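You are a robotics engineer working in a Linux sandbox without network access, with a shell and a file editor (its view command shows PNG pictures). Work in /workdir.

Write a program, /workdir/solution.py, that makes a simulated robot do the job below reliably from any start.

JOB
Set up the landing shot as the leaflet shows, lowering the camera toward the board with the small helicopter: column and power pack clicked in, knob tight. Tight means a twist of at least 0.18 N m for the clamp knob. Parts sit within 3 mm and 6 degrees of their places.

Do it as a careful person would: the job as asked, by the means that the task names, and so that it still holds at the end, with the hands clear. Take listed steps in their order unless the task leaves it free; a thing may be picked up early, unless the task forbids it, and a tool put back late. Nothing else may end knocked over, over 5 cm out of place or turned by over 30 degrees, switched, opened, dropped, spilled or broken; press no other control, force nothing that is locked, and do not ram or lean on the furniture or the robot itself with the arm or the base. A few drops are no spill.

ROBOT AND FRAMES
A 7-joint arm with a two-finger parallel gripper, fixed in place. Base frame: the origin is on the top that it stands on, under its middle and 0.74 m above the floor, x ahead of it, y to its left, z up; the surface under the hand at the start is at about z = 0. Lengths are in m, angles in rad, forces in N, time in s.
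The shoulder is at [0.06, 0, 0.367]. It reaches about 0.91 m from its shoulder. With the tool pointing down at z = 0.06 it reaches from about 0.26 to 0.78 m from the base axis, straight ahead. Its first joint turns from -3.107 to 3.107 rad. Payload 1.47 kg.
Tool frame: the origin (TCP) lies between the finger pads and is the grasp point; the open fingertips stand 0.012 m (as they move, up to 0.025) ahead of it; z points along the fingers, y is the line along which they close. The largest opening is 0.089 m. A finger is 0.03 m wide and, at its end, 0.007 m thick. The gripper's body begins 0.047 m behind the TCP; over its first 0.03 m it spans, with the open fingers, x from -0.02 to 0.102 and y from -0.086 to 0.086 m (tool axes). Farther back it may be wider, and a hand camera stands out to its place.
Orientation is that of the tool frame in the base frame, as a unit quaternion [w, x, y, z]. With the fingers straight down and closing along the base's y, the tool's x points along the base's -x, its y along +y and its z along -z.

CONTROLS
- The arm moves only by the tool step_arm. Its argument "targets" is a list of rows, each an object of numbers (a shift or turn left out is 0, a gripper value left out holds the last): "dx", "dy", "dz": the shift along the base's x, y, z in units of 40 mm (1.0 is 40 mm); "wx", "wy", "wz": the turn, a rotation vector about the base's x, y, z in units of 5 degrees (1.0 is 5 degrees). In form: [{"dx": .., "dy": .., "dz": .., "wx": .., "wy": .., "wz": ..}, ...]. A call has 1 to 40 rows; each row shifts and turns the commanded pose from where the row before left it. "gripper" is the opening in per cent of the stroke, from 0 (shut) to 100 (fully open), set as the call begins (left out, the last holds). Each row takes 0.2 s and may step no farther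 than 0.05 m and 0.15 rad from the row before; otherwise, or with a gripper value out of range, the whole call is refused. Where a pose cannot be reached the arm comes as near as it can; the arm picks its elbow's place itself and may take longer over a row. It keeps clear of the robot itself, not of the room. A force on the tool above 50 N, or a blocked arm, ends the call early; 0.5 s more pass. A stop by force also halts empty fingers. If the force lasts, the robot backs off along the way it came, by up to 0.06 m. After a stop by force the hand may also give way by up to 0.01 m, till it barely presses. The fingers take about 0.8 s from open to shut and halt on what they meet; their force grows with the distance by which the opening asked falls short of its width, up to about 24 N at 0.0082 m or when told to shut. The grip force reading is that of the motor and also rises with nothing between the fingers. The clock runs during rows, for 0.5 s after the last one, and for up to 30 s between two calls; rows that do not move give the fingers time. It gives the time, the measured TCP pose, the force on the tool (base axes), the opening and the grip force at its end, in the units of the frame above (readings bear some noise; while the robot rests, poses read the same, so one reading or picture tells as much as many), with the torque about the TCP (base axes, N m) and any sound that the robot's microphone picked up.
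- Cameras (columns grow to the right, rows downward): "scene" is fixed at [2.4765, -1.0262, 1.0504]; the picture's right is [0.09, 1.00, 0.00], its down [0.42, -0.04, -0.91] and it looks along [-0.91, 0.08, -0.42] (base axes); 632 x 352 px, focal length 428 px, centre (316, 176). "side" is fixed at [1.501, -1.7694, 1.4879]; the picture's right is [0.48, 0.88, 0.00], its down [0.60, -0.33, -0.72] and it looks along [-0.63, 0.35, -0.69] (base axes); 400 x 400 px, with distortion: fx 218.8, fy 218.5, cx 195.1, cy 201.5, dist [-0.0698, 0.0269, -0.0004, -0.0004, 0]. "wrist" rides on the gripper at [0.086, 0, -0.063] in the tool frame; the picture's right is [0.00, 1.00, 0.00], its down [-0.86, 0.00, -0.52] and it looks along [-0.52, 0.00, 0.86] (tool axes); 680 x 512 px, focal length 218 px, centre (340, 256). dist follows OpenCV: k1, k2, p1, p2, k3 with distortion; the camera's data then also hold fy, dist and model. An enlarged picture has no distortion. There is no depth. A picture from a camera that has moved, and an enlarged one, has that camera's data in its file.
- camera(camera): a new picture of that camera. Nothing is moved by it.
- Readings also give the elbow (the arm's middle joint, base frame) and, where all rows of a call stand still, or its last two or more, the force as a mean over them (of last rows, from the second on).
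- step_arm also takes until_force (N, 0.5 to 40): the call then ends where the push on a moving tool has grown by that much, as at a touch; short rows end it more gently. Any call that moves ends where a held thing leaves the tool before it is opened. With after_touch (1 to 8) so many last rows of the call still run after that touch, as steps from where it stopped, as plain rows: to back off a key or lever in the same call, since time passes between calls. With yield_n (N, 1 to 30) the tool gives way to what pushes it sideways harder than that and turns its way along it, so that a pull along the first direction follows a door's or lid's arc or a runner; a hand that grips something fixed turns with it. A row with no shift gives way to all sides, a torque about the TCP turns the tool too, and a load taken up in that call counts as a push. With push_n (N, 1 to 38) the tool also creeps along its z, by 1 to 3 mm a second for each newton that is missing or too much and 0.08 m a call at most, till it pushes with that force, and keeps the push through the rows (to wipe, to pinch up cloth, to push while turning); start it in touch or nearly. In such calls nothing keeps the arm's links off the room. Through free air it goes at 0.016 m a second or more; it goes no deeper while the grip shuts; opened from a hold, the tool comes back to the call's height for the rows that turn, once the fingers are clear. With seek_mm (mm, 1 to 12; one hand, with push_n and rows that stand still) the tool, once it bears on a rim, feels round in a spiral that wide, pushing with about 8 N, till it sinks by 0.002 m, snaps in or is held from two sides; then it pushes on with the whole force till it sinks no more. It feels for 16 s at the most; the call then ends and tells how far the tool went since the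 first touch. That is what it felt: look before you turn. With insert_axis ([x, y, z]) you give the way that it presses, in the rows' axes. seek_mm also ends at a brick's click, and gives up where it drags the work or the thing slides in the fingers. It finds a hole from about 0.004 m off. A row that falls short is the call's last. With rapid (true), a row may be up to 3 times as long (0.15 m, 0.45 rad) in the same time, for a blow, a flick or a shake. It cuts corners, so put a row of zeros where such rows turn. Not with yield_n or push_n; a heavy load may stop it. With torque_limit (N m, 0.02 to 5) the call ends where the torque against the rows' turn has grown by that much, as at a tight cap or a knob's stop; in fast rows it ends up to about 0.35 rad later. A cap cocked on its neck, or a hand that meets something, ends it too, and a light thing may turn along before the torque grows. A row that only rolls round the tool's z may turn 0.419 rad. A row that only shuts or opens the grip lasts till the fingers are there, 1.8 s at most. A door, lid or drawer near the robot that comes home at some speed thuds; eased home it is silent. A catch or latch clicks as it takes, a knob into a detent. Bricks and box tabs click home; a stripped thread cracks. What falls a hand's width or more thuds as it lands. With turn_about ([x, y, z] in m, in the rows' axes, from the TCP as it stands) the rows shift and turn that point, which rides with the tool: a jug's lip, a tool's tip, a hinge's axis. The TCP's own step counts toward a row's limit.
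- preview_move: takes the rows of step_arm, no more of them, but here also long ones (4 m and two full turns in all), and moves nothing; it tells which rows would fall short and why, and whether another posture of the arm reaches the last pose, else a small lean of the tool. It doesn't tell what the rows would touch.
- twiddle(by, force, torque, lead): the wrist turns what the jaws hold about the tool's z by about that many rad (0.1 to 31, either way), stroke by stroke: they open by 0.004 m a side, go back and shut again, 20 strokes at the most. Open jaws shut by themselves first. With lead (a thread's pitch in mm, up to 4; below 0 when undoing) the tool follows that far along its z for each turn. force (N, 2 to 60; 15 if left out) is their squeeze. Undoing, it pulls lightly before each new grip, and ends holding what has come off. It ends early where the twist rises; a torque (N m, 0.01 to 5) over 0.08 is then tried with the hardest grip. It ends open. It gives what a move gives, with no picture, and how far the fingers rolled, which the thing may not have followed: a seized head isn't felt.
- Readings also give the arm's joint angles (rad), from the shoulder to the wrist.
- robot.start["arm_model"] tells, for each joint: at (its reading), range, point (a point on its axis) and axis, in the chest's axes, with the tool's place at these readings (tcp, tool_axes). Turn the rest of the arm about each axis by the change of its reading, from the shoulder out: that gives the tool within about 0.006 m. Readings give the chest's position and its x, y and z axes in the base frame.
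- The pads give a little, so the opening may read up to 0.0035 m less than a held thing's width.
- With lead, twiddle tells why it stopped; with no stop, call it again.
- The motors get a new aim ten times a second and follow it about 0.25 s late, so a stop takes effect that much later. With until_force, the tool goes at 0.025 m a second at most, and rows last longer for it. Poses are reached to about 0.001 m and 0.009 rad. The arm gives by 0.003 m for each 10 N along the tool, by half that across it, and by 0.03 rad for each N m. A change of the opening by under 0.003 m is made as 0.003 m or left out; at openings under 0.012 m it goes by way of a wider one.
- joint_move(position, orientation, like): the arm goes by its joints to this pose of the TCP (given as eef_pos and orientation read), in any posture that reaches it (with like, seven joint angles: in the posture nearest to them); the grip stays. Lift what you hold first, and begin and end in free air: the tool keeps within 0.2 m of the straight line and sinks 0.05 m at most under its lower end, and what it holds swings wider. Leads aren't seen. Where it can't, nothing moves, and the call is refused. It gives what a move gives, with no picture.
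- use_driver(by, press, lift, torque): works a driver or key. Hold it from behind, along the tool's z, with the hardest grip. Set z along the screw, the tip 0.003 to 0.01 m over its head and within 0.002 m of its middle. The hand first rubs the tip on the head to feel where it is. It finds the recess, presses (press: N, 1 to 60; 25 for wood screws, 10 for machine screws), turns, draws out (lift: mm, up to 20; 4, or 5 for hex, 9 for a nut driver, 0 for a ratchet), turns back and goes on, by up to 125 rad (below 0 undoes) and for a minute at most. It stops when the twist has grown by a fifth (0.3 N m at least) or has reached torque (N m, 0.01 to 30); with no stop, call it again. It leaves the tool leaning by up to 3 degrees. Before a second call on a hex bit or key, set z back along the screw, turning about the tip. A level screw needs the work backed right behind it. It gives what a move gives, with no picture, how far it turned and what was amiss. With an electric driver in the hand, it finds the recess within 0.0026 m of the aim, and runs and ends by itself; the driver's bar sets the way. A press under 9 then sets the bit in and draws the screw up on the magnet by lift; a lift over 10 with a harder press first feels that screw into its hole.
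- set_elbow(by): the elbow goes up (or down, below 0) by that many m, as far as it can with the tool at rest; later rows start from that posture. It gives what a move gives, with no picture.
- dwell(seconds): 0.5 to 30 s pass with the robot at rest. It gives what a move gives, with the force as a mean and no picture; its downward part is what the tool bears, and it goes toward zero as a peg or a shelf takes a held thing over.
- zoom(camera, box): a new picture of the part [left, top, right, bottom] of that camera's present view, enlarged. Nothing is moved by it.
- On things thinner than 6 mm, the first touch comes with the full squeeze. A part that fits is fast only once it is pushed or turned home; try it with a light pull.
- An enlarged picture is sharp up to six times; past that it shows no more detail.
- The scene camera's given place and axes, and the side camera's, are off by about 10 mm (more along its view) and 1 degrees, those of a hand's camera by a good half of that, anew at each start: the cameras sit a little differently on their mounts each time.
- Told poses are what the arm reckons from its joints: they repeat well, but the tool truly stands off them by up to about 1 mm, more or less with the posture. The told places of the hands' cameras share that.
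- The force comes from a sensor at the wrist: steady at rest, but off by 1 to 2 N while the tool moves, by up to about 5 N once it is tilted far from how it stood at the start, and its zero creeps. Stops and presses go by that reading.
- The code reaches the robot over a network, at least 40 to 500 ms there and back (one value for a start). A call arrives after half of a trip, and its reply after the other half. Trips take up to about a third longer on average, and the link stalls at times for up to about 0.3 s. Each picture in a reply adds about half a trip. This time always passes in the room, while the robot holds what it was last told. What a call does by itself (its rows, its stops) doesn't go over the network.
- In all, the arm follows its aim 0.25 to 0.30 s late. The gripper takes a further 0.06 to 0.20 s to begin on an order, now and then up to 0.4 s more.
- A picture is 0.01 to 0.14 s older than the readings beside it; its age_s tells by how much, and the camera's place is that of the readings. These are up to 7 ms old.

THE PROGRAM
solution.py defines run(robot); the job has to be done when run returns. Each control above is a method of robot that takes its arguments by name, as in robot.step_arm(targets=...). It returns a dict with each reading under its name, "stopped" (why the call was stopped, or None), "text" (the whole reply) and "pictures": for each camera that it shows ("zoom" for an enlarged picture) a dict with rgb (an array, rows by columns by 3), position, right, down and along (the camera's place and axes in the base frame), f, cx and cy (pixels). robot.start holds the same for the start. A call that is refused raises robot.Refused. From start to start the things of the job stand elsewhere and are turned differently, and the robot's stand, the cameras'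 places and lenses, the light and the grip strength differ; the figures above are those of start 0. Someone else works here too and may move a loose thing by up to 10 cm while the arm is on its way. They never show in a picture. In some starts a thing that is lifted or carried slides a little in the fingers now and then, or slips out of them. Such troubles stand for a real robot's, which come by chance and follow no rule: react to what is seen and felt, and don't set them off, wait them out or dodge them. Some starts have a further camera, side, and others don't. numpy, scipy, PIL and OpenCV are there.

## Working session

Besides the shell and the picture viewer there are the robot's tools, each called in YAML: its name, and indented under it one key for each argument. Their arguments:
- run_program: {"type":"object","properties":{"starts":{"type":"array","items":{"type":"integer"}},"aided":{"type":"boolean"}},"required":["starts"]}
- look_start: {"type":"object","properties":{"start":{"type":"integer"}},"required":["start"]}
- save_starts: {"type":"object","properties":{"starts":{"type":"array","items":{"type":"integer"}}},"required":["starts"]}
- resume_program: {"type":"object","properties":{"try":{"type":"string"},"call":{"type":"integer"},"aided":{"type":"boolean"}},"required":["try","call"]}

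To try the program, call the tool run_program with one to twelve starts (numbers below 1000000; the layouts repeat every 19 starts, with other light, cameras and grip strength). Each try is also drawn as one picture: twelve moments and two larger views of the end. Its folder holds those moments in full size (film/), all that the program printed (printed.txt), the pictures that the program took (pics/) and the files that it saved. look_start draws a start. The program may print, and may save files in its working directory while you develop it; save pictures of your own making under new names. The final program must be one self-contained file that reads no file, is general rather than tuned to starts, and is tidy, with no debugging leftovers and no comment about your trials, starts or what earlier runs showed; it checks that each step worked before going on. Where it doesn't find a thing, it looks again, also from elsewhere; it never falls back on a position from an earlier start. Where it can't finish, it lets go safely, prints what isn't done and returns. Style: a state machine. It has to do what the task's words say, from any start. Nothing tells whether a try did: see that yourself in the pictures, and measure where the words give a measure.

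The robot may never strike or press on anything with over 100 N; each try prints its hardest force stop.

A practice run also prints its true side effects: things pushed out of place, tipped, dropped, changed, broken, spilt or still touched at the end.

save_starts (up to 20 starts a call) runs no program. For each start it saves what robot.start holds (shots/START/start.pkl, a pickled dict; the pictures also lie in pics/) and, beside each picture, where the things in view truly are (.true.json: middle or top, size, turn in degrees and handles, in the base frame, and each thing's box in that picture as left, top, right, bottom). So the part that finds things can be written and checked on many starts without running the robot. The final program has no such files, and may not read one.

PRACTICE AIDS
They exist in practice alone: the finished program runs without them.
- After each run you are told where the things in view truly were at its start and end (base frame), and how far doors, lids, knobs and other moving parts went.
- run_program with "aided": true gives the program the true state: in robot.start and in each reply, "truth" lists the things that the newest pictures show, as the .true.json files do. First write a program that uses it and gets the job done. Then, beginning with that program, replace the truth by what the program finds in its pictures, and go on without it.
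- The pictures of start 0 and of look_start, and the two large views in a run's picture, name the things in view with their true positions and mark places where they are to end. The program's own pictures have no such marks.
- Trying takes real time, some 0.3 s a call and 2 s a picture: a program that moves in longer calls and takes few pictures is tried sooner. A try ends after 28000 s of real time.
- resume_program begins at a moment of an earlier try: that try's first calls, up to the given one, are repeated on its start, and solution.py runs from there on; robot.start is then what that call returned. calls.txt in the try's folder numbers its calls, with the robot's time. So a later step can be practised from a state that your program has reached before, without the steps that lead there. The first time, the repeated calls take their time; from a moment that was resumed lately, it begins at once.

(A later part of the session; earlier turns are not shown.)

run_program:
  starts: [171,172,173,174,175,176,177,178,179,180,181,182]
  aided: true

```text
start 171: the program ran to its end; ended at 969 s after 432 calls; force stops 0; side effects: none; picture: runs/048_start171/film.png
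truly, at the start (base frame, m): black boulder middle [0.264, 0.121, 0.015], turned 32.0 degrees; white boulder middle [0.185, 0.054, 0.015], turned 82.0 degrees; small helicopter middle [0.52, 0.024, 0.035], turned 128.0 degrees; camera bracket middle [0.811, 0.166, 0.009], turned 110.0 degrees; ring lamp middle [0.717, -0.036, 0.017], turned -70.0 degrees; descent camera middle [0.818, -0.063, 0.038], turned 114.0 degrees; column middle [0.238, 0.257, 0.015], turned -33.0 degrees; clamp knob middle [0.628, 0.052, 0.009], turned -167.0 degrees; power pack middle [0.698, 0.245, 0.01], turned -92.0 degrees
truly, at the end (base frame, m): black boulder middle [0.432, 0.149, 0.033], turned 0.0 degrees; white boulder middle [0.607, 0.205, 0.033], turned 0.0 degrees; small helicopter middle [0.52, 0.165, 0.053], turned 0.0 degrees; camera bracket middle [0.52, 0.211, 0.167], turned 0.0 degrees; ring lamp middle [0.519, 0.165, 0.171], turned -60.0 degrees; descent camera middle [0.502, -0.122, 0.022], turned -149.0 degrees; column middle [0.52, 0.27, 0.104], turned 180.0 degrees; power pack middle [0.481, -0.086, 0.022], turned -150.0 degrees
seat: the power pack does not find its seat
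seat: the power pack does not find its seat
set_down: something is under the power pack
set_down: something is under the power pack
set_down: something is under the power pack
Not done: power pack
end t 967.8 calls 429 cpu 133 troubles 5

start 172: the program ran to its end; ended at 1133 s after 514 calls; force stops 0; side effects: none; picture: runs/048_start172/film.png
truly, at the start (base frame, m): black boulder middle [0.238, 0.651, 0.015], turned -82.0 degrees; white boulder middle [0.068, 0.678, 0.015], turned -50.0 degrees; small helicopter middle [0.314, 0.625, 0.035], turned 100.0 degrees; camera bracket middle [0.365, 0.145, 0.009], turned -6.0 degrees; ring lamp middle [0.271, 0.205, 0.017], turned -102.0 degrees; descent camera middle [0.089, 0.302, 0.038], turned -51.0 degrees; column middle [0.098, 0.536, 0.015], turned 54.0 degrees; clamp knob middle [0.235, 0.031, 0.009], turned -118.0 degrees; power pack middle [0.477, 0.21, 0.01], turned -63.0 degrees
truly, at the end (base frame, m): black boulder middle [0.25, 0.517, 0.033], turned -90.0 degrees; small helicopter middle [0.265, 0.431, 0.053], turned 90.0 degrees; camera bracket middle [0.311, 0.43, 0.167], turned -90.0 degrees; descent camera middle [0.04, 0.497, 0.022], turned -120.0 degrees; column middle [0.37, 0.43, 0.104], turned -90.0 degrees; clamp knob middle [0.37, 0.43, 0.185], turned 69.0 degrees; power pack middle [0.076, 0.476, 0.022], turned 60.0 degrees; camera rig leaflet middle [0.542, 0.511, 0.133], turned -97.0 degrees
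seat: the column does not find its seat
pick: the fingers missed the bracket
seat: the power pack does not find its seat
align: the arm was stopped: stopped in row 3: the force on the tool changed by as much as was asked; the commanded pose now lies on the row's line, as far along as the tool got
align: the arm was stopped: stopped in row 3: the force on the tool changed by as much as was asked; the commanded pose now lies on the row's line, as far along as the tool got
pick: the fingers missed the power pack
pick: the fingers missed the power pack
pick: the fingers missed the power pack
pick: the fingers missed the power pack
Not done: power pack
end t 1132.8 calls 513 cpu 213 troubles 9

start 173: the program ran to its end; ended at 1046 s after 485 calls; force stops 1, the hardest at 50 N; side effects: none; picture: runs/048_start173/film.png
truly, at the start (base frame, m): black boulder middle [0.321, -0.074, 0.015], turned -19.0 degrees; white boulder middle [0.195, -0.058, 0.015], turned 33.0 degrees; small helicopter middle [0.398, -0.023, 0.035], turned 130.0 degrees; camera bracket middle [0.822, -0.262, 0.009], turned -43.0 degrees; ring lamp middle [0.536, -0.452, 0.017], turned 4.0 degrees; descent camera middle [0.365, -0.284, 0.038], turned -63.0 degrees; column middle [0.264, -0.235, 0.015], turned 73.0 degrees; clamp knob middle [0.665, -0.303, 0.009], turned -109.0 degrees; power pack middle [0.617, -0.156, 0.01], turned -45.0 degrees; camera rig leaflet middle [0.665, -0.012, 0.133], turned -46.0 degrees
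truly, at the end (base frame, m): black boulder middle [0.377, -0.165, 0.033], turned -45.0 degrees; white boulder middle [0.539, -0.25, 0.033], turned -44.0 degrees; small helicopter middle [0.45, -0.216, 0.053], turned 135.0 degrees; camera bracket middle [0.481, -0.182, 0.167], turned -46.0 degrees; ring lamp middle [0.448, -0.215, 0.171], turned 29.0 degrees; descent camera middle [0.448, -0.215, 0.194], turned -46.0 degrees; column middle [0.523, -0.141, 0.104], turned 135.0 degrees; clamp knob middle [0.523, -0.141, 0.185], turned -109.0 degrees; power pack middle [0.448, -0.215, 0.235], turned 134.0 degrees; camera rig leaflet middle [0.665, -0.012, 0.133], turned -46.0 degrees
pick: the arm was stopped: stopped in row 5: the held thing left the tool; the commanded pose is now the measured one
set_down: the arm was stopped: stopped in row 4: the held thing left the tool; the commanded pose is now the measured one
carry: the arm was stopped: the held thing left the tool; the commanded pose is now the measured one
pick: the arm was stopped: stopped in row 8: the held thing left the tool; the commanded pose is now the measured one
The landing shot is set up.
end t 1044.0 calls 485 cpu 230 troubles 4

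start 174: the program ran to its end; ended at 1246 s after 517 calls; force stops 0; side effects: none; picture: runs/048_start174/film.png
truly, at the start (base frame, m): black boulder middle [0.26, 0.067, 0.015], turned -11.0 degrees; white boulder middle [0.226, -0.011, 0.015], turned 47.0 degrees; small helicopter middle [0.249, 0.185, 0.035], turned 97.0 degrees; camera bracket middle [0.676, -0.005, 0.009], turned -169.0 degrees; ring lamp middle [0.696, 0.159, 0.017], turned 142.0 degrees; descent camera middle [0.595, 0.036, 0.038], turned 84.0 degrees; column middle [0.111, 0.277, 0.015], turned -157.0 degrees; clamp knob middle [0.374, -0.013, 0.009], turned -158.0 degrees; power pack middle [0.341, 0.048, 0.01], turned 12.0 degrees; camera rig leaflet middle [0.507, 0.443, 0.133], turned 1.0 degrees
truly, at the end (base frame, m): black boulder middle [0.333, 0.15, 0.033], turned 0.0 degrees; white boulder middle [0.508, 0.205, 0.033], turned 0.0 degrees; small helicopter middle [0.42, 0.166, 0.053], turned 0.0 degrees; camera bracket middle [0.42, 0.211, 0.167], turned 0.0 degrees; ring lamp middle [0.42, 0.165, 0.171], turned 158.0 degrees; descent camera middle [0.42, 0.166, 0.194], turned 180.0 degrees; column middle [0.42, 0.27, 0.104], turned 0.0 degrees; clamp knob middle [0.42, 0.27, 0.185], turned 55.0 degrees; power pack middle [0.42, 0.166, 0.235], turned 179.0 degrees; camera rig leaflet middle [0.507, 0.443, 0.133], turned 1.0 degrees
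pick: the arm was stopped: stopped in row 4: the held thing left the tool; the commanded pose is now the measured one
pick: the arm was stopped: stopped in row 3: the held thing left the tool; the commanded pose is now the measured one
pick: the arm was stopped: stopped in row 3: the held thing left the tool; the commanded pose is now the measured one
pick: the arm was stopped: stopped in row 4: the held thing left the tool; the commanded pose is now the measured one
pick: the fingers missed the knob
The landing shot is set up.
end t 1239.9 calls 509 cpu 216 troubles 5

start 175: the program ran to its end; ended at 977 s after 489 calls; force stops 0; side effects: none; picture: runs/048_start175/film.png
truly, at the start (base frame, m): black boulder middle [0.25, 0.105, 0.015], turned 46.0 degrees; white boulder middle [0.171, 0.1, 0.015], turned 83.0 degrees; small helicopter middle [0.287, 0.378, 0.035], turned -77.0 degrees; camera bracket middle [0.723, 0.335, 0.009], turned 92.0 degrees; ring lamp middle [0.722, 0.232, 0.017], turned 58.0 degrees; descent camera middle [0.659, 0.07, 0.038], turned -177.0 degrees; column middle [0.198, 0.28, 0.015], turned 10.0 degrees; clamp knob middle [0.65, 0.138, 0.009], turned -96.0 degrees; power pack middle [0.731, 0.412, 0.01], turned -174.0 degrees; camera rig leaflet middle [0.47, 0.564, 0.133], turned 0.0 degrees
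truly, at the end (base frame, m): black boulder middle [0.382, 0.249, 0.033], turned 1.0 degrees; white boulder middle [0.558, 0.304, 0.033], turned 2.0 degrees; small helicopter middle [0.47, 0.265, 0.053], turned 180.0 degrees; camera bracket middle [0.47, 0.311, 0.167], turned 0.0 degrees; ring lamp middle [0.471, 0.265, 0.171], turned 141.0 degrees; descent camera middle [0.471, 0.265, 0.194], turned -179.0 degrees; column middle [0.47, 0.37, 0.104], turned 180.0 degrees; clamp knob middle [0.47, 0.37, 0.185], turned -81.0 degrees; power pack middle [0.471, 0.265, 0.235], turned -179.0 degrees; camera rig leaflet middle [0.47, 0.564, 0.133], turned 0.0 degrees
carry: the arm was stopped: the held thing left the tool; the commanded pose is now the measured one
pick: the arm was stopped: stopped in row 6: the held thing left the tool; the commanded pose is now the measured one
pick: the arm was stopped: stopped in row 7: the held thing left the tool; the commanded pose is now the measured one
pick: the arm was stopped: stopped in row 5: the held thing left the tool; the commanded pose is now the measured one
pick: the arm was stopped: stopped in row 6: the held thing left the tool; the commanded pose is now the measured one
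The landing shot is set up.
end t 974.5 calls 483 cpu 174 troubles 5

start 176: the program ran to its end; ended at 913 s after 421 calls; force stops 0; side effects: none; picture: runs/048_start176/film.png
truly, at the start (base frame, m): black boulder middle [0.199, -0.258, 0.015], turned 13.0 degrees; small helicopter middle [0.289, -0.09, 0.035], turned -47.0 degrees; camera bracket middle [0.808, -0.287, 0.009], turned -3.0 degrees; ring lamp middle [0.763, -0.43, 0.017], turned -48.0 degrees; descent camera middle [0.551, -0.448, 0.038], turned 154.0 degrees; column middle [0.373, 0.128, 0.015], turned -164.0 degrees; clamp knob middle [0.543, -0.36, 0.009], turned -23.0 degrees; power pack middle [0.35, -0.381, 0.01], turned -82.0 degrees; camera rig leaflet middle [0.66, -0.004, 0.133], turned -45.0 degrees
truly, at the end (base frame, m): black boulder middle [0.376, -0.166, 0.033], turned -46.0 degrees; white boulder middle [0.539, -0.249, 0.033], turned -45.0 degrees; small helicopter middle [0.449, -0.216, 0.053], turned -45.0 degrees; camera bracket middle [0.482, -0.183, 0.167], turned -45.0 degrees; ring lamp middle [0.448, -0.216, 0.171], turned 163.0 degrees; descent camera middle [0.448, -0.216, 0.194], turned 136.0 degrees; column middle [0.523, -0.141, 0.104], turned 135.0 degrees; clamp knob middle [0.523, -0.141, 0.185], turned -21.0 degrees; power pack middle [0.448, -0.216, 0.235], turned 136.0 degrees; camera rig leaflet middle [0.66, -0.004, 0.133], turned -45.0 degrees
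seat: the black boulder does not find its seat
The landing shot is set up.
end t 910.3 calls 416 cpu 141 troubles 1

start 177: the program ran to its end; ended at 952 s after 424 calls; force stops 0; side effects: none; picture: runs/048_start177/film.png
truly, at the start (base frame, m): black boulder middle [0.379, -0.031, 0.015], turned 27.0 degrees; white boulder middle [0.169, -0.007, 0.015], turned 55.0 degrees; small helicopter middle [0.19, 0.195, 0.035], turned -26.0 degrees; camera bracket middle [0.762, 0.076, 0.009], turned -175.0 degrees; ring lamp middle [0.755, 0.203, 0.017], turned -157.0 degrees; descent camera middle [0.873, 0.205, 0.038], turned -85.0 degrees; column middle [0.456, 0.062, 0.015], turned 4.0 degrees; clamp knob middle [0.645, 0.001, 0.009], turned -96.0 degrees; power pack middle [0.64, 0.307, 0.01], turned -74.0 degrees; camera rig leaflet middle [0.47, 0.464, 0.133], turned 0.0 degrees
truly, at the end (base frame, m): black boulder middle [0.384, 0.15, 0.033], turned 0.0 degrees; white boulder middle [0.559, 0.204, 0.033], turned 0.0 degrees; small helicopter middle [0.47, 0.165, 0.053], turned 0.0 degrees; camera bracket middle [0.47, 0.211, 0.167], turned 0.0 degrees; ring lamp middle [0.47, 0.164, 0.171], turned -153.0 degrees; descent camera middle [0.47, 0.164, 0.194], turned -178.0 degrees; column middle [0.47, 0.27, 0.104], turned 0.0 degrees; clamp knob middle [0.47, 0.27, 0.185], turned -73.0 degrees; power pack middle [0.47, 0.164, 0.235], turned -178.0 degrees; camera rig leaflet middle [0.47, 0.464, 0.133], turned 0.0 degrees
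pick: the arm was stopped: stopped in row 8: the held thing left the tool; the commanded pose is now the measured one
carry: the arm was stopped: the held thing left the tool; the commanded pose is now the measured one
The landing shot is set up.
end t 946.6 calls 420 cpu 136 troubles 2

start 178: the program ran to its end; ended at 727 s after 379 calls; force stops 1, the hardest at 50 N; side effects: none; picture: runs/048_start178/film.png
truly, at the start (base frame, m): black boulder middle [0.254, 0.114, 0.015], turned 44.0 degrees; small helicopter middle [0.135, 0.408, 0.035], turned 104.0 degrees; camera bracket middle [0.7, 0.376, 0.009], turned -103.0 degrees; ring lamp middle [0.641, 0.173, 0.017], turned -87.0 degrees; descent camera middle [0.772, 0.277, 0.038], turned 111.0 degrees; column middle [0.328, 0.422, 0.015], turned 9.0 degrees; clamp knob middle [0.553, 0.147, 0.009], turned 93.0 degrees; power pack middle [0.785, 0.044, 0.01], turned -94.0 degrees
truly, at the end (base frame, m): black boulder middle [0.382, 0.249, 0.033], turned 1.0 degrees; white boulder middle [0.557, 0.306, 0.033], turned 1.0 degrees; small helicopter middle [0.471, 0.265, 0.053], turned 0.0 degrees; camera bracket middle [0.47, 0.311, 0.167], turned 0.0 degrees; ring lamp middle [0.469, 0.266, 0.171], turned -78.0 degrees; descent camera middle [0.469, 0.265, 0.194], turned 1.0 degrees; column middle [0.47, 0.37, 0.104], turned 180.0 degrees; clamp knob middle [0.47, 0.37, 0.185], turned 108.0 degrees; power pack middle [0.469, 0.265, 0.235], turned -179.0 degrees
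The landing shot is set up.
end t 725.8 calls 376 cpu 100 troubles 0

start 179: the program ran to its end; ended at 703 s after 367 calls; force stops 0; side effects: none; picture: runs/048_start179/film.png
truly, at the start (base frame, m): black boulder middle [0.272, 0.155, 0.015], turned -3.0 degrees; white boulder middle [0.263, 0.004, 0.015], turned 47.0 degrees; small helicopter middle [0.335, 0.331, 0.035], turned -64.0 degrees; camera bracket middle [0.829, 0.256, 0.009], turned 74.0 degrees; ring lamp middle [0.731, 0.091, 0.017], turned 44.0 degrees; descent camera middle [0.846, 0.08, 0.038], turned 76.0 degrees; column middle [0.414, 0.075, 0.015], turned -178.0 degrees; clamp knob middle [0.632, 0.038, 0.009], turned -179.0 degrees; power pack middle [0.72, 0.213, 0.01], turned 89.0 degrees
truly, at the end (base frame, m): black boulder middle [0.433, 0.2, 0.033], turned 0.0 degrees; white boulder middle [0.607, 0.255, 0.033], turned 0.0 degrees; small helicopter middle [0.52, 0.215, 0.053], turned 180.0 degrees; camera bracket middle [0.52, 0.261, 0.167], turned 0.0 degrees; ring lamp middle [0.52, 0.215, 0.171], turned 69.0 degrees; descent camera middle [0.521, 0.216, 0.194], turned 1.0 degrees; column middle [0.52, 0.32, 0.104], turned 180.0 degrees; clamp knob middle [0.52, 0.32, 0.185], turned -162.0 degrees; power pack middle [0.521, 0.216, 0.236], turned -180.0 degrees; camera rig leaflet middle [0.52, 0.513, 0.133], turned 0.0 degrees
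pick: the arm was stopped: stopped in row 6: the held thing left the tool; the commanded pose is now the measured one
seat: the column does not find its seat
The landing shot is set up.
end t 701.1 calls 365 cpu 104 troubles 2

start 180: the program ran to its end; ended at 719 s after 344 calls; force stops 0; side effects: none; picture: runs/048_start180/film.png
truly, at the start (base frame, m): black boulder middle [0.59, 0.28, 0.015], turned -108.0 degrees; white boulder middle [0.47, 0.399, 0.015], turned -62.0 degrees; small helicopter middle [0.731, 0.237, 0.035], turned 136.0 degrees; camera bracket middle [0.464, -0.29, 0.009], turned 62.0 degrees; ring lamp middle [0.31, -0.133, 0.017], turned -25.0 degrees; descent camera middle [0.309, 0.094, 0.038], turned 105.0 degrees; column middle [0.414, 0.359, 0.015], turned 141.0 degrees; power pack middle [0.261, 0.038, 0.01], turned 66.0 degrees; camera rig leaflet middle [0.678, -0.094, 0.133], turned -131.0 degrees
truly, at the end (base frame, m): white boulder middle [0.458, 0.027, 0.033], turned -136.0 degrees; small helicopter middle [0.491, 0.117, 0.053], turned 45.0 degrees; camera bracket middle [0.524, 0.084, 0.167], turned -135.0 degrees; ring lamp middle [0.493, 0.117, 0.171], turned 14.0 degrees; descent camera middle [0.493, 0.117, 0.194], turned 46.0 degrees; column middle [0.566, 0.042, 0.104], turned -135.0 degrees; clamp knob middle [0.566, 0.042, 0.185], turned -57.0 degrees; power pack middle [0.493, 0.117, 0.236], turned 45.0 degrees; camera rig leaflet middle [0.678, -0.094, 0.133], turned -131.0 degrees
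The landing shot is set up.
end t 715.1 calls 341 cpu 99 troubles 0

start 181: the program ran to its end; ended at 1092 s after 412 calls; force stops 0; side effects: none; picture: runs/048_start181/film.png
truly, at the start (base frame, m): black boulder middle [0.239, 0.193, 0.015], turned 4.0 degrees; white boulder middle [0.272, -0.018, 0.015], turned 76.0 degrees; small helicopter middle [0.163, 0.318, 0.035], turned -178.0 degrees; camera bracket middle [0.713, 0.017, 0.009], turned -14.0 degrees; ring lamp middle [0.786, 0.343, 0.017], turned -138.0 degrees; descent camera middle [0.894, -0.014, 0.038], turned -120.0 degrees; column middle [0.308, 0.245, 0.015], turned -94.0 degrees; clamp knob middle [0.768, 0.155, 0.009], turned -5.0 degrees; power pack middle [0.493, -0.044, 0.01], turned -18.0 degrees; camera rig leaflet middle [0.503, 0.464, 0.133], turned 2.0 degrees
truly, at the end (base frame, m): small helicopter middle [0.521, 0.165, 0.053], turned 180.0 degrees; camera bracket middle [0.52, 0.211, 0.167], turned 0.0 degrees; ring lamp middle [0.52, 0.165, 0.171], turned -25.0 degrees; descent camera middle [0.987, -0.031, 0.022], turned -104.0 degrees; column middle [0.52, 0.27, 0.104], turned 180.0 degrees
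choose: no way to grasp the camera
choose: no way to grasp the camera
choose: no way to grasp the camera
choose: no way to grasp the camera
choose: no way to grasp the camera
choose: no way to grasp the camera
choose: no way to grasp the camera
choose: no way to grasp the camera
choose: no way to grasp the camera
choose: no way to grasp the camera
choose: no way to grasp the camera
Not done: camera, power pack
end t 1091.0 calls 408 cpu 273 troubles 11

start 182: the program ran to its end; ended at 859 s after 458 calls; force stops 0; side effects: none; picture: runs/048_start182/film.png
truly, at the start (base frame, m): black boulder middle [0.616, -0.357, 0.015], turned 174.0 degrees; white boulder middle [0.733, -0.293, 0.015], turned 169.0 degrees; small helicopter middle [0.55, -0.454, 0.035], turned 67.0 degrees; camera bracket middle [0.236, -0.164, 0.009], turned -127.0 degrees; ring lamp middle [0.407, 0.01, 0.017], turned 83.0 degrees; descent camera middle [0.306, -0.081, 0.038], turned -45.0 degrees; column middle [0.621, -0.207, 0.015], turned 101.0 degrees; power pack middle [0.461, -0.124, 0.01], turned 112.0 degrees
truly, at the end (base frame, m): black boulder middle [0.543, -0.331, 0.033], turned 135.0 degrees; white boulder middle [0.38, -0.245, 0.033], turned 136.0 degrees; small helicopter middle [0.471, -0.279, 0.053], turned -45.0 degrees; camera bracket middle [0.437, -0.312, 0.167], turned 135.0 degrees; ring lamp middle [0.47, -0.279, 0.171], turned 54.0 degrees; descent camera middle [0.469, -0.279, 0.194], turned -44.0 degrees; column middle [0.396, -0.353, 0.104], turned 45.0 degrees; clamp knob middle [0.396, -0.353, 0.185], turned 66.0 degrees; power pack middle [0.469, -0.279, 0.236], turned -45.0 degrees
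carry: the arm was stopped: the held thing left the tool; the commanded pose is now the measured one
pick: the arm was stopped: stopped in row 5: the held thing left the tool; the commanded pose is now the measured one
pick: the arm was stopped: stopped in row 6: the held thing left the tool; the commanded pose is now the measured one
The landing shot is set up.
end t 856.8 calls 454 cpu 157 troubles 3
```

```bash
cd /workdir; grep -n "^==" runs/048_start171/trace.txt | sed -n '/lamp/,$p' | cut -c1-90 | tail -60 | awk '{printf "%s | ", $0} END {print ""}'
```

```text
334:== choose_lamp t 619.3 call 255 cpu 79 | 335:== approach_camera t 619.3 call 255 cpu 80 | 339:== pick_camera t 627.2 call 259 cpu 81 | 346:== carry_camera t 638.9 call 266 cpu 81 | 350:== align_camera t 643.0 call 269 cpu 82 | 357:== seat_camera t 646.6 call 273 cpu 82 | 360:== true_up_camera t 651.6 call 274 cpu 82 | 362:== release_camera t 652.6 call 275 cpu 82 | 365:== check_camera t 656.2 call 277 cpu 82 | 372:== choose_camera t 664.5 call 282 cpu 82 | 373:== approach_power-pack t 664.5 call 282 cpu 84 | 379:== pick_power-pack t 672.6 call 288 cpu 85 | 386:== carry_power-pack t 684.2 call 295 cpu 85 | 393:== align_power-pack t 693.9 call 301 cpu 85 | 400:== seat_power-pack t 697.5 call 305 cpu 86 | 405:== recover_power-pack t 711.7 call 307 cpu 86 | 409:== carry_power-pack t 715.2 call 310 cpu 86 | 412:== align_power-pack t 717.2 call 312 cpu 86 | 419:== seat_power-pack t 721.0 call 316 cpu 87 | 424:== recover_power-pack t 741.4 call 318 cpu 87 | 429:== carry_power-pack t 746.5 call 322 cpu 87 | 434:== set_down_power-pack t 753.0 call 326 cpu 88 | 440:== recover_power-pack t 759.5 call 329 cpu 88 | 443:== carry_power-pack t 763.1 call 331 cpu 88 | 446:== set_down_power-pack t 764.9 call 333 cpu 88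 | 452:== recover_power-pack t 771.3 call 336 cpu 89 | 455:== carry_power-pack t 774.9 call 338 cpu 89 | 458:== set_down_power-pack t 776.5 call 340 cpu 89 | 464:== recover_power-pack t 782.9 call 343 cpu 89 | 467:== unload_power-pack t 786.7 call 345 cpu 89 | 475:== survey_power-pack t 804.3 call 351 cpu 89 | 483:== choose_power-pack t 820.4 call 361 cpu 98 | 484:== approach_power-pack t 820.4 call 361 cpu 100 | 488:== pick_power-pack t 832.5 call 365 cpu 101 | 492:== choose_power-pack t 837.5 call 368 cpu 101 | 493:== approach_power-pack t 837.5 call 368 cpu 103 | 498:== pick_power-pack t 848.7 call 373 cpu 104 | 502:== choose_power-pack t 853.3 call 376 cpu 104 | 503:== approach_power-pack t 853.3 call 376 cpu 107 | 508:== pick_power-pack t 864.7 call 381 cpu 107 | 512:== choose_power-pack t 869.7 call 384 cpu 108 | 513:== approach_power-pack t 869.7 call 384 cpu 110 | 518:== choose_power-pack t 880.9 call 389 cpu 111 | 519:== approach_power-pack t 880.9 call 389 cpu 113 | 524:== pick_power-pack t 893.4 call 394 cpu 114 | 528:== choose_power-pack t 898.3 call 397 cpu 114 | 529:== approach_power-pack t 898.3 call 397 cpu 116 | 534:== choose_power-pack t 909.6 call 402 cpu 117 | 535:== approach_power-pack t 909.6 call 402 cpu 119 | 540:== choose_power-pack t 918.4 call 407 cpu 120 | 541:== approach_power-pack t 918.4 call 407 cpu 122 | 545:== choose_power-pack t 926.3 call 411 cpu 123 | 546:== approach_power-pack t 926.3 call 411 cpu 125 | 551:== pick_power-pack t 939.0 call 416 cpu 126 | 555:== choose_power-pack t 943.9 call 419 cpu 126 | 556:== approach_power-pack t 943.9 call 419 cpu 129 | 561:== choose_power-pack t 955.2 call 424 cpu 129 | 562:== approach_power-pack t 955.2 call 424 cpu 132 | 567:== choose_power-pack t 967.8 call 429 cpu 132 | 568:== give_up_power-pack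 t 967.8 call 429 cpu 133 | 
```

```bash
cd /workdir; sed -n 346,492p runs/048_start171/trace.txt | cut -c1-330
```

```text
== carry_camera t 638.9 call 266 cpu 81
  held v086_carry_camera sup 0.67 0.67 2 change [0.9 0.7 0.4] [ 0.5 -1.3  0. ] err [0.1 1.3 2.5] 0.2
   #268 swing [519.5 161.9 322.8] [0.18, 0.02, 0.06, 2.06, 0.28, 1.02, 1.67] off 0.04
   #269 swing [519.4 161.7 287.5] [0.18, 0.06, 0.06, 2.12, 0.29, 0.93, 1.65] off 0.04
== align_camera t 643.0 call 269 cpu 82
  held v087_align_camera sup 0.65 0.65 2 change [-0.   0.5 -0.1] [0.1 0.1 0. ] err [-0.9  1.1  0.9] -0.2
  seat v087_align_camera sup 0.77 change [ 0.1 -0.2  0. ] -0.0
   #271 step_arm 3 [ -0.   -0.6 -21.8] {'until_force': 10} -> [520.2 160.5 265.6] F [ 0.3  0.2 -1.3] T [-40.  40.   0.] w 44.0 
  held v088_align_camera sup 0.66 0.66 2 change [ 0.  -0.2  0. ] [-0.1 -0.   0. ] err [-0.1  0.8  1. ] -0.1
  seat v088_align_camera sup 0.75 change [ 0.5 -0.4  0.1] -0.0
   #273 step_arm 1 [ 0.4 -0.   0.2] {'until_force': 10} -> [520.2 160.4 265.9] F [ 0.4  0.1 -1.3] T [-20.  60.  10.] w 44.0 
== seat_camera t 646.6 call 273 cpu 82
   #274 step_arm 23 [  0.    0.  -44.9] {'until_force': 5} -> [520.7 160.6 229.3] F [ 0.5 -0.2  0.4] T [20. 90. 10.] w 44.0 stopped in row 22: touch
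  left 2.9
== true_up_camera t 651.6 call 274 cpu 82
   #275 step_arm 1 [ 0.  0. -0.]  -> [520.7 160.6 229.3] F [ 0.5 -0.2  0.4] T [10. 80. 10.] w 44.0 
== release_camera t 652.6 call 275 cpu 82
   #276 step_arm 1 [0 0 0] {'gripper': 76.014} -> [520.8 160.8 229.3] F [0.6 0.  0. ] T [ 0. 80. 10.] w 67.3 
   #277 step_arm 7 [  0.  -13.4  53.3]  -> [520.5 147.6 282.5] F [ 0.5  0.  -0.1] T [ 0. 70.  0.] w 67.3 
== check_camera t 656.2 call 277 cpu 82
   #278 swing [520.4 147.2 317.7] [0.17, 0.02, 0.05, 2.07, 0.27, 1.02, 1.65] off 0.0
   #279 swing [477.8 242.8 301.4] [0.74, 0.37, 0.0, 1.66, -0.43, 1.54, 0.85] off 0.01
  seat v089_check_camera sup 0.78 change [ 0.8  0.8 -0. ] -0.0
   #281 swing [561.6 237.1 305.6] [0.62, 0.6, 0.04, 1.32, -0.48, 1.62, -2.41] off 0.03
  seat v090_check_camera sup 0.79 change [0.7 0.2 0. ] -0.0
  placed camera 0.72 off [ 0.1  0.7 -0. ] [0.7 0.1 0.1] err [-1.2  1.6  0.6] 179.9 tilt 0
== choose_camera t 664.5 call 282 cpu 82
== approach_power-pack t 664.5 call 282 cpu 84
   #283 step_arm 1 [0 0 0] {'gripper': 58.559} -> [561.8 237.4 305.2] F [-0.7 -1.1  0.9] T [190. -90.  40.] w 52.5 
   #284 swing [561.2 238.2 385.5] [0.63, 0.58, 0.04, 1.12, -0.49, 1.81, -2.5] off 0.01
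   #285 swing [682.6 244.7 141.8] [0.25, 0.91, 0.2, 1.23, -0.18, 1.01, -2.65] off 0.02
   #286 swing [683.7 245.4 107.6] [0.25, 0.97, 0.19, 1.23, -0.19, 0.96, -2.64] off 0.03
  locate v092_approach_power-pack power pack 1.75 err [0.9 1.  1. ] tilt 89/90
== pick_power-pack t 672.6 call 288 cpu 85
   #289 step_arm 2 [  1.8   0.5 -24.7]  -> [684.2 245.6  82.8] F [ 0.4 -0.5  0.1] T [80. 60.  0.] w 52.5 
  locate v093_pick_power-pack power pack 1.8 err [-0.2  1.6  0.8] tilt 89/90
   #292 step_arm 1 [-0.9  0.8 -0.1]  -> [683.8 247.1  83.2] F [ 0.4 -0.2  0.2] T [ 30.  50. -10.] w 52.5 
   #293 step_arm 12 [ -0.2   0.1 -55.1] {'until_force': 5} -> [684.2 247.   27.9] F [ 0.4 -0.3  0.2] T [ 40.  50. -10.] w 52.5 
   #294 step_arm 1 [0 0 0] {'gripper': 0.0} -> [684.  247.   27.9] F [ 0.4 -0.3  0.2] T [ 30.  50. -10.] w 30.0 
   #295 step_arm 8 [ 0.   0.  86.2]  -> [683.6 246.9 113.9] F [ 0.3 -0.1 -0.4] T [10. 50.  0.] w 30.0 
== carry_power-pack t 684.2 call 295 cpu 85
  held v094_carry_power-pack sup 0.9 0.9 2 change [0.4 0.1 0.4] [-0.  -0.2  0. ] err [-0.2  1.6  1.2] 
   #297 swing [683.5 247.9 193.7] [0.25, 0.86, 0.2, 1.18, -0.17, 1.13, -2.65] off 0.01
   #298 swing [545.2   7.7 222.7] [-0.14, 0.38, -0.1, 1.9, 0.64, 1.25, -2.33] off 0.04
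   #299 swing [611.6   1.8 215.2] [-0.28, 0.69, -0.18, 1.8, 1.34, 1.55, -2.17] off 0.02
   #300 swing [519.4 149.2 324.1] [-0.28, 0.41, 0.06, 2.11, 1.37, 1.7, -2.53] off 0.01
   #301 swing [519.9 149.2 289.2] [-0.28, 0.49, 0.06, 2.09, 1.36, 1.68, -2.59] off 0.01
== align_power-pack t 693.9 call 301 cpu 85
  held v095_align_power-pack sup 0.92 0.93 2 change [-0.  -0.4  0.4] [-0.1 -0.   0. ] err [ 0.1 -0.4 -0.6] 180.0
  seat v095_align_power-pack sup 0.62 change [ 1.2 -2.  -0.6] 0.0
   #303 step_arm 3 [  1.2  -1.7 -23. ] {'until_force': 10} -> [521.  147.9 266. ] F [-0.7  3.   1.3] T [-230.   10. -130.] w 30.0 
  held v096_align_power-pack sup 0.94 0.96 2 change [-0.1 -0.   0. ] [-0.  0. -0.] err [ 0.  -0.7 -0.8] -179.9
  seat v096_align_power-pack sup 0.64 change [ 1.  -2.4 -0.1] 0.2
   #305 step_arm 1 [-0.1 -0.4  0.5] {'until_force': 10} -> [521.1 146.9 267.2] F [-0.8  2.9  1.1] T [-210.   10. -140.] w 30.0 
== seat_power-pack t 697.5 call 305 cpu 86
   #306 step_arm 10 [  0.    0.  -18.1] {'until_force': 5} -> [520.6 147.2 255.7] F [-1.4  2.8  3.4] T [-190.   10. -160.] w 30.0 stopped in row 9: touch
  left 1.9
   #307 step_arm 3 [0 0 0] {'push_n': 8, 'seek_mm': 3, 'insert_axis': [0, 0, -1]} -> [521.2 148.  249.8] F [-1.3  2.8  8.6] T [-190.    0. -140.] w 30.0 the tool went since the first touch: [0.0008, 0.0007, -0.0053] | stopped in row 3: it sank and bears again, or is held from two sides; the commanded pose is now the measured one
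  TROUBLE the power pack does not find its seat
== recover_power-pack t 711.7 call 307 cpu 86
   #308 step_arm 3 [0 0 0]  -> [521.2 148.1 249.8] F [-1.5  3.   2.1] T [-190.   10. -130.] w 30.0 
   #309 step_arm 1 [ 0.  0. 12.]  -> [521.4 147.7 260.8] F [-0.6  2.9 -0.3] T [-220.    0. -110.] w 30.0 
   #310 step_arm 2 [ 0.  0. 12.]  -> [521.5 147.7 273.9] F [-0.8  2.8 -0.2] T [-220.    0. -140.] w 30.0 
== carry_power-pack t 715.2 call 310 cpu 86
  held v097_carry_power-pack sup 0.56 0.92 21 change [ 0.1 -1.6  1.5] [-0.8 -0.1  0.2] err [ 0.2 -2.2  1.8] -179.6
   #312 swing [519.9 150.4 286.9] [-0.26, 0.5, 0.04, 2.09, 1.38, 1.7, -2.6] off 0.01
== align_power-pack t 717.2 call 312 cpu 86
  held v098_align_power-pack sup 0.89 0.89 2 change [ 0.  0. -0.] [ 0.  -0.   0.1] err [-0.  -2.5  0.8] -179.8
  seat v098_align_power-pack sup 0.22 
   #314 step_arm 3 [ -0.   0. -22.] {'until_force': 10} -> [520.1 150.6 265.2] F [-0.7  2.4  0. ] T [-250.    0. -160.] w 30.0 
  held v099_align_power-pack sup 0.9 0.91 2 change [-0.   0.5 -0.2] [ 0.4 -0.   0. ] err [ 0.1 -2.   0.8] -179.7
  seat v099_align_power-pack sup 0.28 
   #316 step_arm 1 [-0.1 -0.1  0.4] {'until_force': 10} -> [519.7 150.5 266. ] F [-0.9  2.8 -0.1] T [-250.   10. -170.] w 30.0 
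== seat_power-pack t 721.0 call 316 cpu 87
   #317 step_arm 10 [  0.    0.  -18.1] {'until_force': 5} -> [520.2 150.1 250.3] F [-0.9  2.1 -0.1] T [-300.   10. -160.] w 30.0 heard: snap | stopped in row 10: touch
  left -2.3
   #318 step_arm 3 [0 0 0] {'push_n': 8, 'seek_mm': 3, 'insert_axis': [0, 0, -1]} -> [518.8 149.  248.1] F [-0.8  1.1  7.8] T [ -50.   40. -100.] w 30.0 the tool went since the first touch: [-0.001, -0.0007, -0.0017]
  TROUBLE the power pack does not find its seat
== recover_power-pack t 741.4 call 318 cpu 87
   #319 step_arm 3 [0 0 0]  -> [518.8 149.1 248. ] F [-0.8  0.5  9.5] T [ -60.   40. -120.] w 30.0 
   #320 step_arm 2 [ 0.  0. 12.]  -> [518.1 149.6 255.7] F [-0.1  3.2 -0.4] T [-190.  -60. -170.] w 30.0 
   #321 step_arm 2 [ 0.  0. 12.]  -> [517.9 149.8 268.5] F [-0.3  3.  -0.2] T [-230.  -50. -130.] w 30.0 
   #322 step_arm 2 [ 0.  0. 12.]  -> [518.  149.7 280.2] F [-0.5  2.9 -0.2] T [-230.    0.  -90.] w 30.0 
== carry_power-pack t 746.5 call 322 cpu 87
  held v100_carry_power-pack sup 0.82 0.88 21 change [ 0.  -0.2 -0.6] [-2.3 -0.2  0.2] err [ 0.4 -0.6  0.1] -179.6
   #324 swing [517.9 149.5 314.6] [-0.29, 0.45, 0.07, 2.08, 1.35, 1.71, -2.53] off 0.0
   #325 swing [ 398.8 -185.7  228.6] [-0.5, 0.02, -0.21, 2.33, 0.47, 1.06, -2.26] off 0.06
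   #326 swing [ 468.8 -114.   112.8] [-0.26, 0.29, -0.02, 2.38, 0.1, 0.51, -2.46] off 0.02
== set_down_power-pack t 753.0 call 326 cpu 88
  held v101_set_down_power-pack sup 0.86 0.87 2 change [ 0.1 -0.2 -0.2] [-0.1  0.   0. ] err [0.2 1.1 1.3] 
   #328 step_arm 3 [ -0.1   0.2 -56.8] {'until_force': 10} -> [ 468.4 -114.2   56.7] F [ 0.2 -0.3 -1.6] T [100.  70. -10.] w 30.0 
   #329 step_arm 18 [  0.    0.  -35.1] {'until_force': 3} -> [ 469.  -114.2   40.2] F [ 0.4 -0.1 -1.3] T [60. 90.  0.] w 30.0 stopped in row 11: touch
  left 13.7
  TROUBLE something is under the power pack
== recover_power-pack t 759.5 call 329 cpu 88
   #330 step_arm 3 [0 0 0]  -> [ 468.9 -114.1   39.9] F [ 0.6 -0.2 -0.7] T [ 30.  20. -10.] w 30.0 
   #331 step_arm 7 [ 0.   0.  73.3]  -> [ 468.1 -113.5  113. ] F [ 0.6 -0.1 -1.7] T [ 70. 110. -10.] w 30.0 
== carry_power-pack t 763.1 call 331 cpu 88
  held v102_carry_power-pack sup 0.85 0.88 2 change [ 0.1 -0.2 -0.4] [ 0.3  0.1 -0. ] err [0.6 0.5 1.2] 
   #333 swing [468.6 -88.2 114.2] [-0.24, 0.27, 0.02, 2.42, 0.08, 0.49, -2.38] off 0.02
== set_down_power-pack t 764.9 call 333 cpu 88
  held v103_set_down_power-pack sup 0.85 0.87 2 change [0. 0. 0.] [-0. -0.  0.] err [0.2 0.6 1.6] 
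   #335 step_arm 3 [ -0.  -0. -57.] {'until_force': 10} -> [468.6 -88.8  57.3] F [ 0.3 -0.2 -1.4] T [60. 70.  0.] w 30.0 
   #336 step_arm 18 [  0.    0.  -35.2] {'until_force': 3} -> [468.9 -89.   39.9] F [ 0.7  0.  -0.1] T [ 0. 20. 10.] w 30.0 stopped in row 11: touch
  left 13.2
  TROUBLE something is under the power pack
== recover_power-pack t 771.3 call 336 cpu 89
   #337 step_arm 3 [0 0 0]  -> [468.8 -89.1  39.9] F [ 0.8 -0.1 -0. ] T [ 0. 20. 10.] w 30.0 
   #338 step_arm 7 [ 0.   0.  73.8]  -> [467.7 -88.8 113.3] F [ 0.5 -0.1 -1.5] T [ 60.  90. -10.] w 30.0 
== carry_power-pack t 774.9 call 338 cpu 89
  held v104_carry_power-pack sup 0.87 0.9 2 change [-0.1  0.1  0.2] [-0.1 -0.1 -0. ] err [0.3 0.1 0.8] 
   #340 swing [467.9 -63.4 112.9] [-0.22, 0.26, 0.06, 2.44, 0.06, 0.47, -2.31] off 0.01
== set_down_power-pack t 776.5 call 340 cpu 89
  held v105_set_down_power-pack sup 0.88 0.9 2 change [-0. -0.  0.] [-0. -0. -0.] err [0.5 0.5 1.4] 
   #342 step_arm 3 [  0.   0. -57.] {'until_force': 10} -> [468.  -63.7  57.1] F [ 0.4  0.  -1.6] T [ 40.  80. -10.] w 30.0 
   #343 step_arm 18 [  0.    0.  -35.1] {'until_force': 3} -> [469.4 -64.1  40.1] F [ 0.2 -0.2 -1.4] T [ 70.  50. -10.] w 30.0 stopped in row 11: touch
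  left 13.5
  TROUBLE something is under the power pack
== recover_power-pack t 782.9 call 343 cpu 89
   #344 step_arm 3 [0 0 0]  -> [469.1 -64.1  40.1] F [ 0.4 -0.1 -1. ] T [70. 30.  0.] w 30.0 
   #345 step_arm 8 [ 0.   0.  95.7]  -> [467.9 -63.6 136.1] F [ 0.5 -0.1 -1.7] T [ 80. 100. -10.] w 30.0 
== unload_power-pack t 786.7 call 345 cpu 89
   #346 swing [475.5 -75.5 135.9] [-0.27, 0.22, 0.07, 2.4, 0.05, 0.56, -2.33] off 0.01
   #347 step_arm 40 [  0.    0.  -79.3] {'until_force': 3} -> [475.  -74.6  56.2] F [ 0.5  0.  -1.5] T [ 40.  90. -10.] w 30.0 
   #348 step_arm 14 [  0.    0.  -27.7] {'until_force': 3} -> [475.3 -74.8  39.9] F [ 0.6 -0.1 -0.2] T [-20.  20.   0.] w 30.0 stopped in row 10: touch
  left 6.1
   #349 step_arm 1 [0 0 0] {'gripper': 60.248} -> [475.3 -74.8  39.8] F [ 0.4  0.  -0.1] T [-10.  30.   0.] w 54.0 
   #350 step_arm 7 [ 1.1 -2.4 54.9]  -> [476.4 -76.9  94.6] F [ 0.2  0.  -0.1] T [-10.  10. -20.] w 54.0 
   #351 step_arm 2 [ 0.   0.  13.3]  -> [476.3 -77.3 108.1] F [0.3 0.1 0. ] T [-30.  60. -10.] w 54.0 
== survey_power-pack t 804.3 call 351 cpu 89
   #352 swing [ 550.7 -146.   332.7] [-0.35, 0.36, 0.0, 1.52, 0.12, 1.52, -1.94] off 0.01
  locate v107_survey_power-pack power pack 0.78 err [-8.8  8.1 -6.4] tilt 50/90
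   #355 swing [533.5 -74.4 256.2] [-0.13, 0.34, -0.01, 1.78, -0.04, 1.32, -0.13] off 0.01
   #357 swing [579.9  11.7 219.7] [0.15, 0.68, 0.04, 1.4, -0.35, 1.58, -2.35] off 0.03
   #359 swing [580.4  11.3 255.6] [0.15, 0.65, 0.04, 1.36, -0.35, 1.65, -2.37] off 0.0
   #360 swing [ 462.5 -225.1  215. ] [-0.72, 0.41, 0.0, 1.86, 0.46, 1.32, -1.98] off 0.0
  locate v110_survey_power-pack power pack 0.47 err [-0.6  1.9 -2.5] tilt 59/90
== choose_power-pack t 820.4 call 361 cpu 98
== approach_power-pack t 820.4 call 361 cpu 100
   #362 step_arm 1 [0 0 0] {'gripper': 58.559} -> [ 462.7 -225.   215.1] F [0.5 1.2 0.1] T [-180.   60.   40.] w 50.8 
   #363 swing [ 513.4 -144.7  110.6] [-0.93, 1.21, 0.64, 1.18, -0.01, 1.74, -2.49] off 0.01
  locate v112_approach_power-pack power pack 0.58 err [ 0.8  2.5 -2. ] tilt 59/90
== pick_power-pack t 832.5 call 365 cpu 101
   #366 step_arm 3 [  0.6  -0.3 -49.4]  -> [ 514.3 -145.7   61.2] F [0.6 1.7 0.3] T [-170.   30.  170.] w 50.8 
  locate v113_pick_power-pack power pack 0.56 err [-8.2 15.2 -2. ] tilt 59/90
   #368 step_arm 5 [ 0.   0.  49.7]  -> [ 514.1 -146.   110.7] F [0.7 1.9 0.1] T [-160.   60.  190.] w 50.8 
== choose_power-pack t 837.5 call 368 cpu 101
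```

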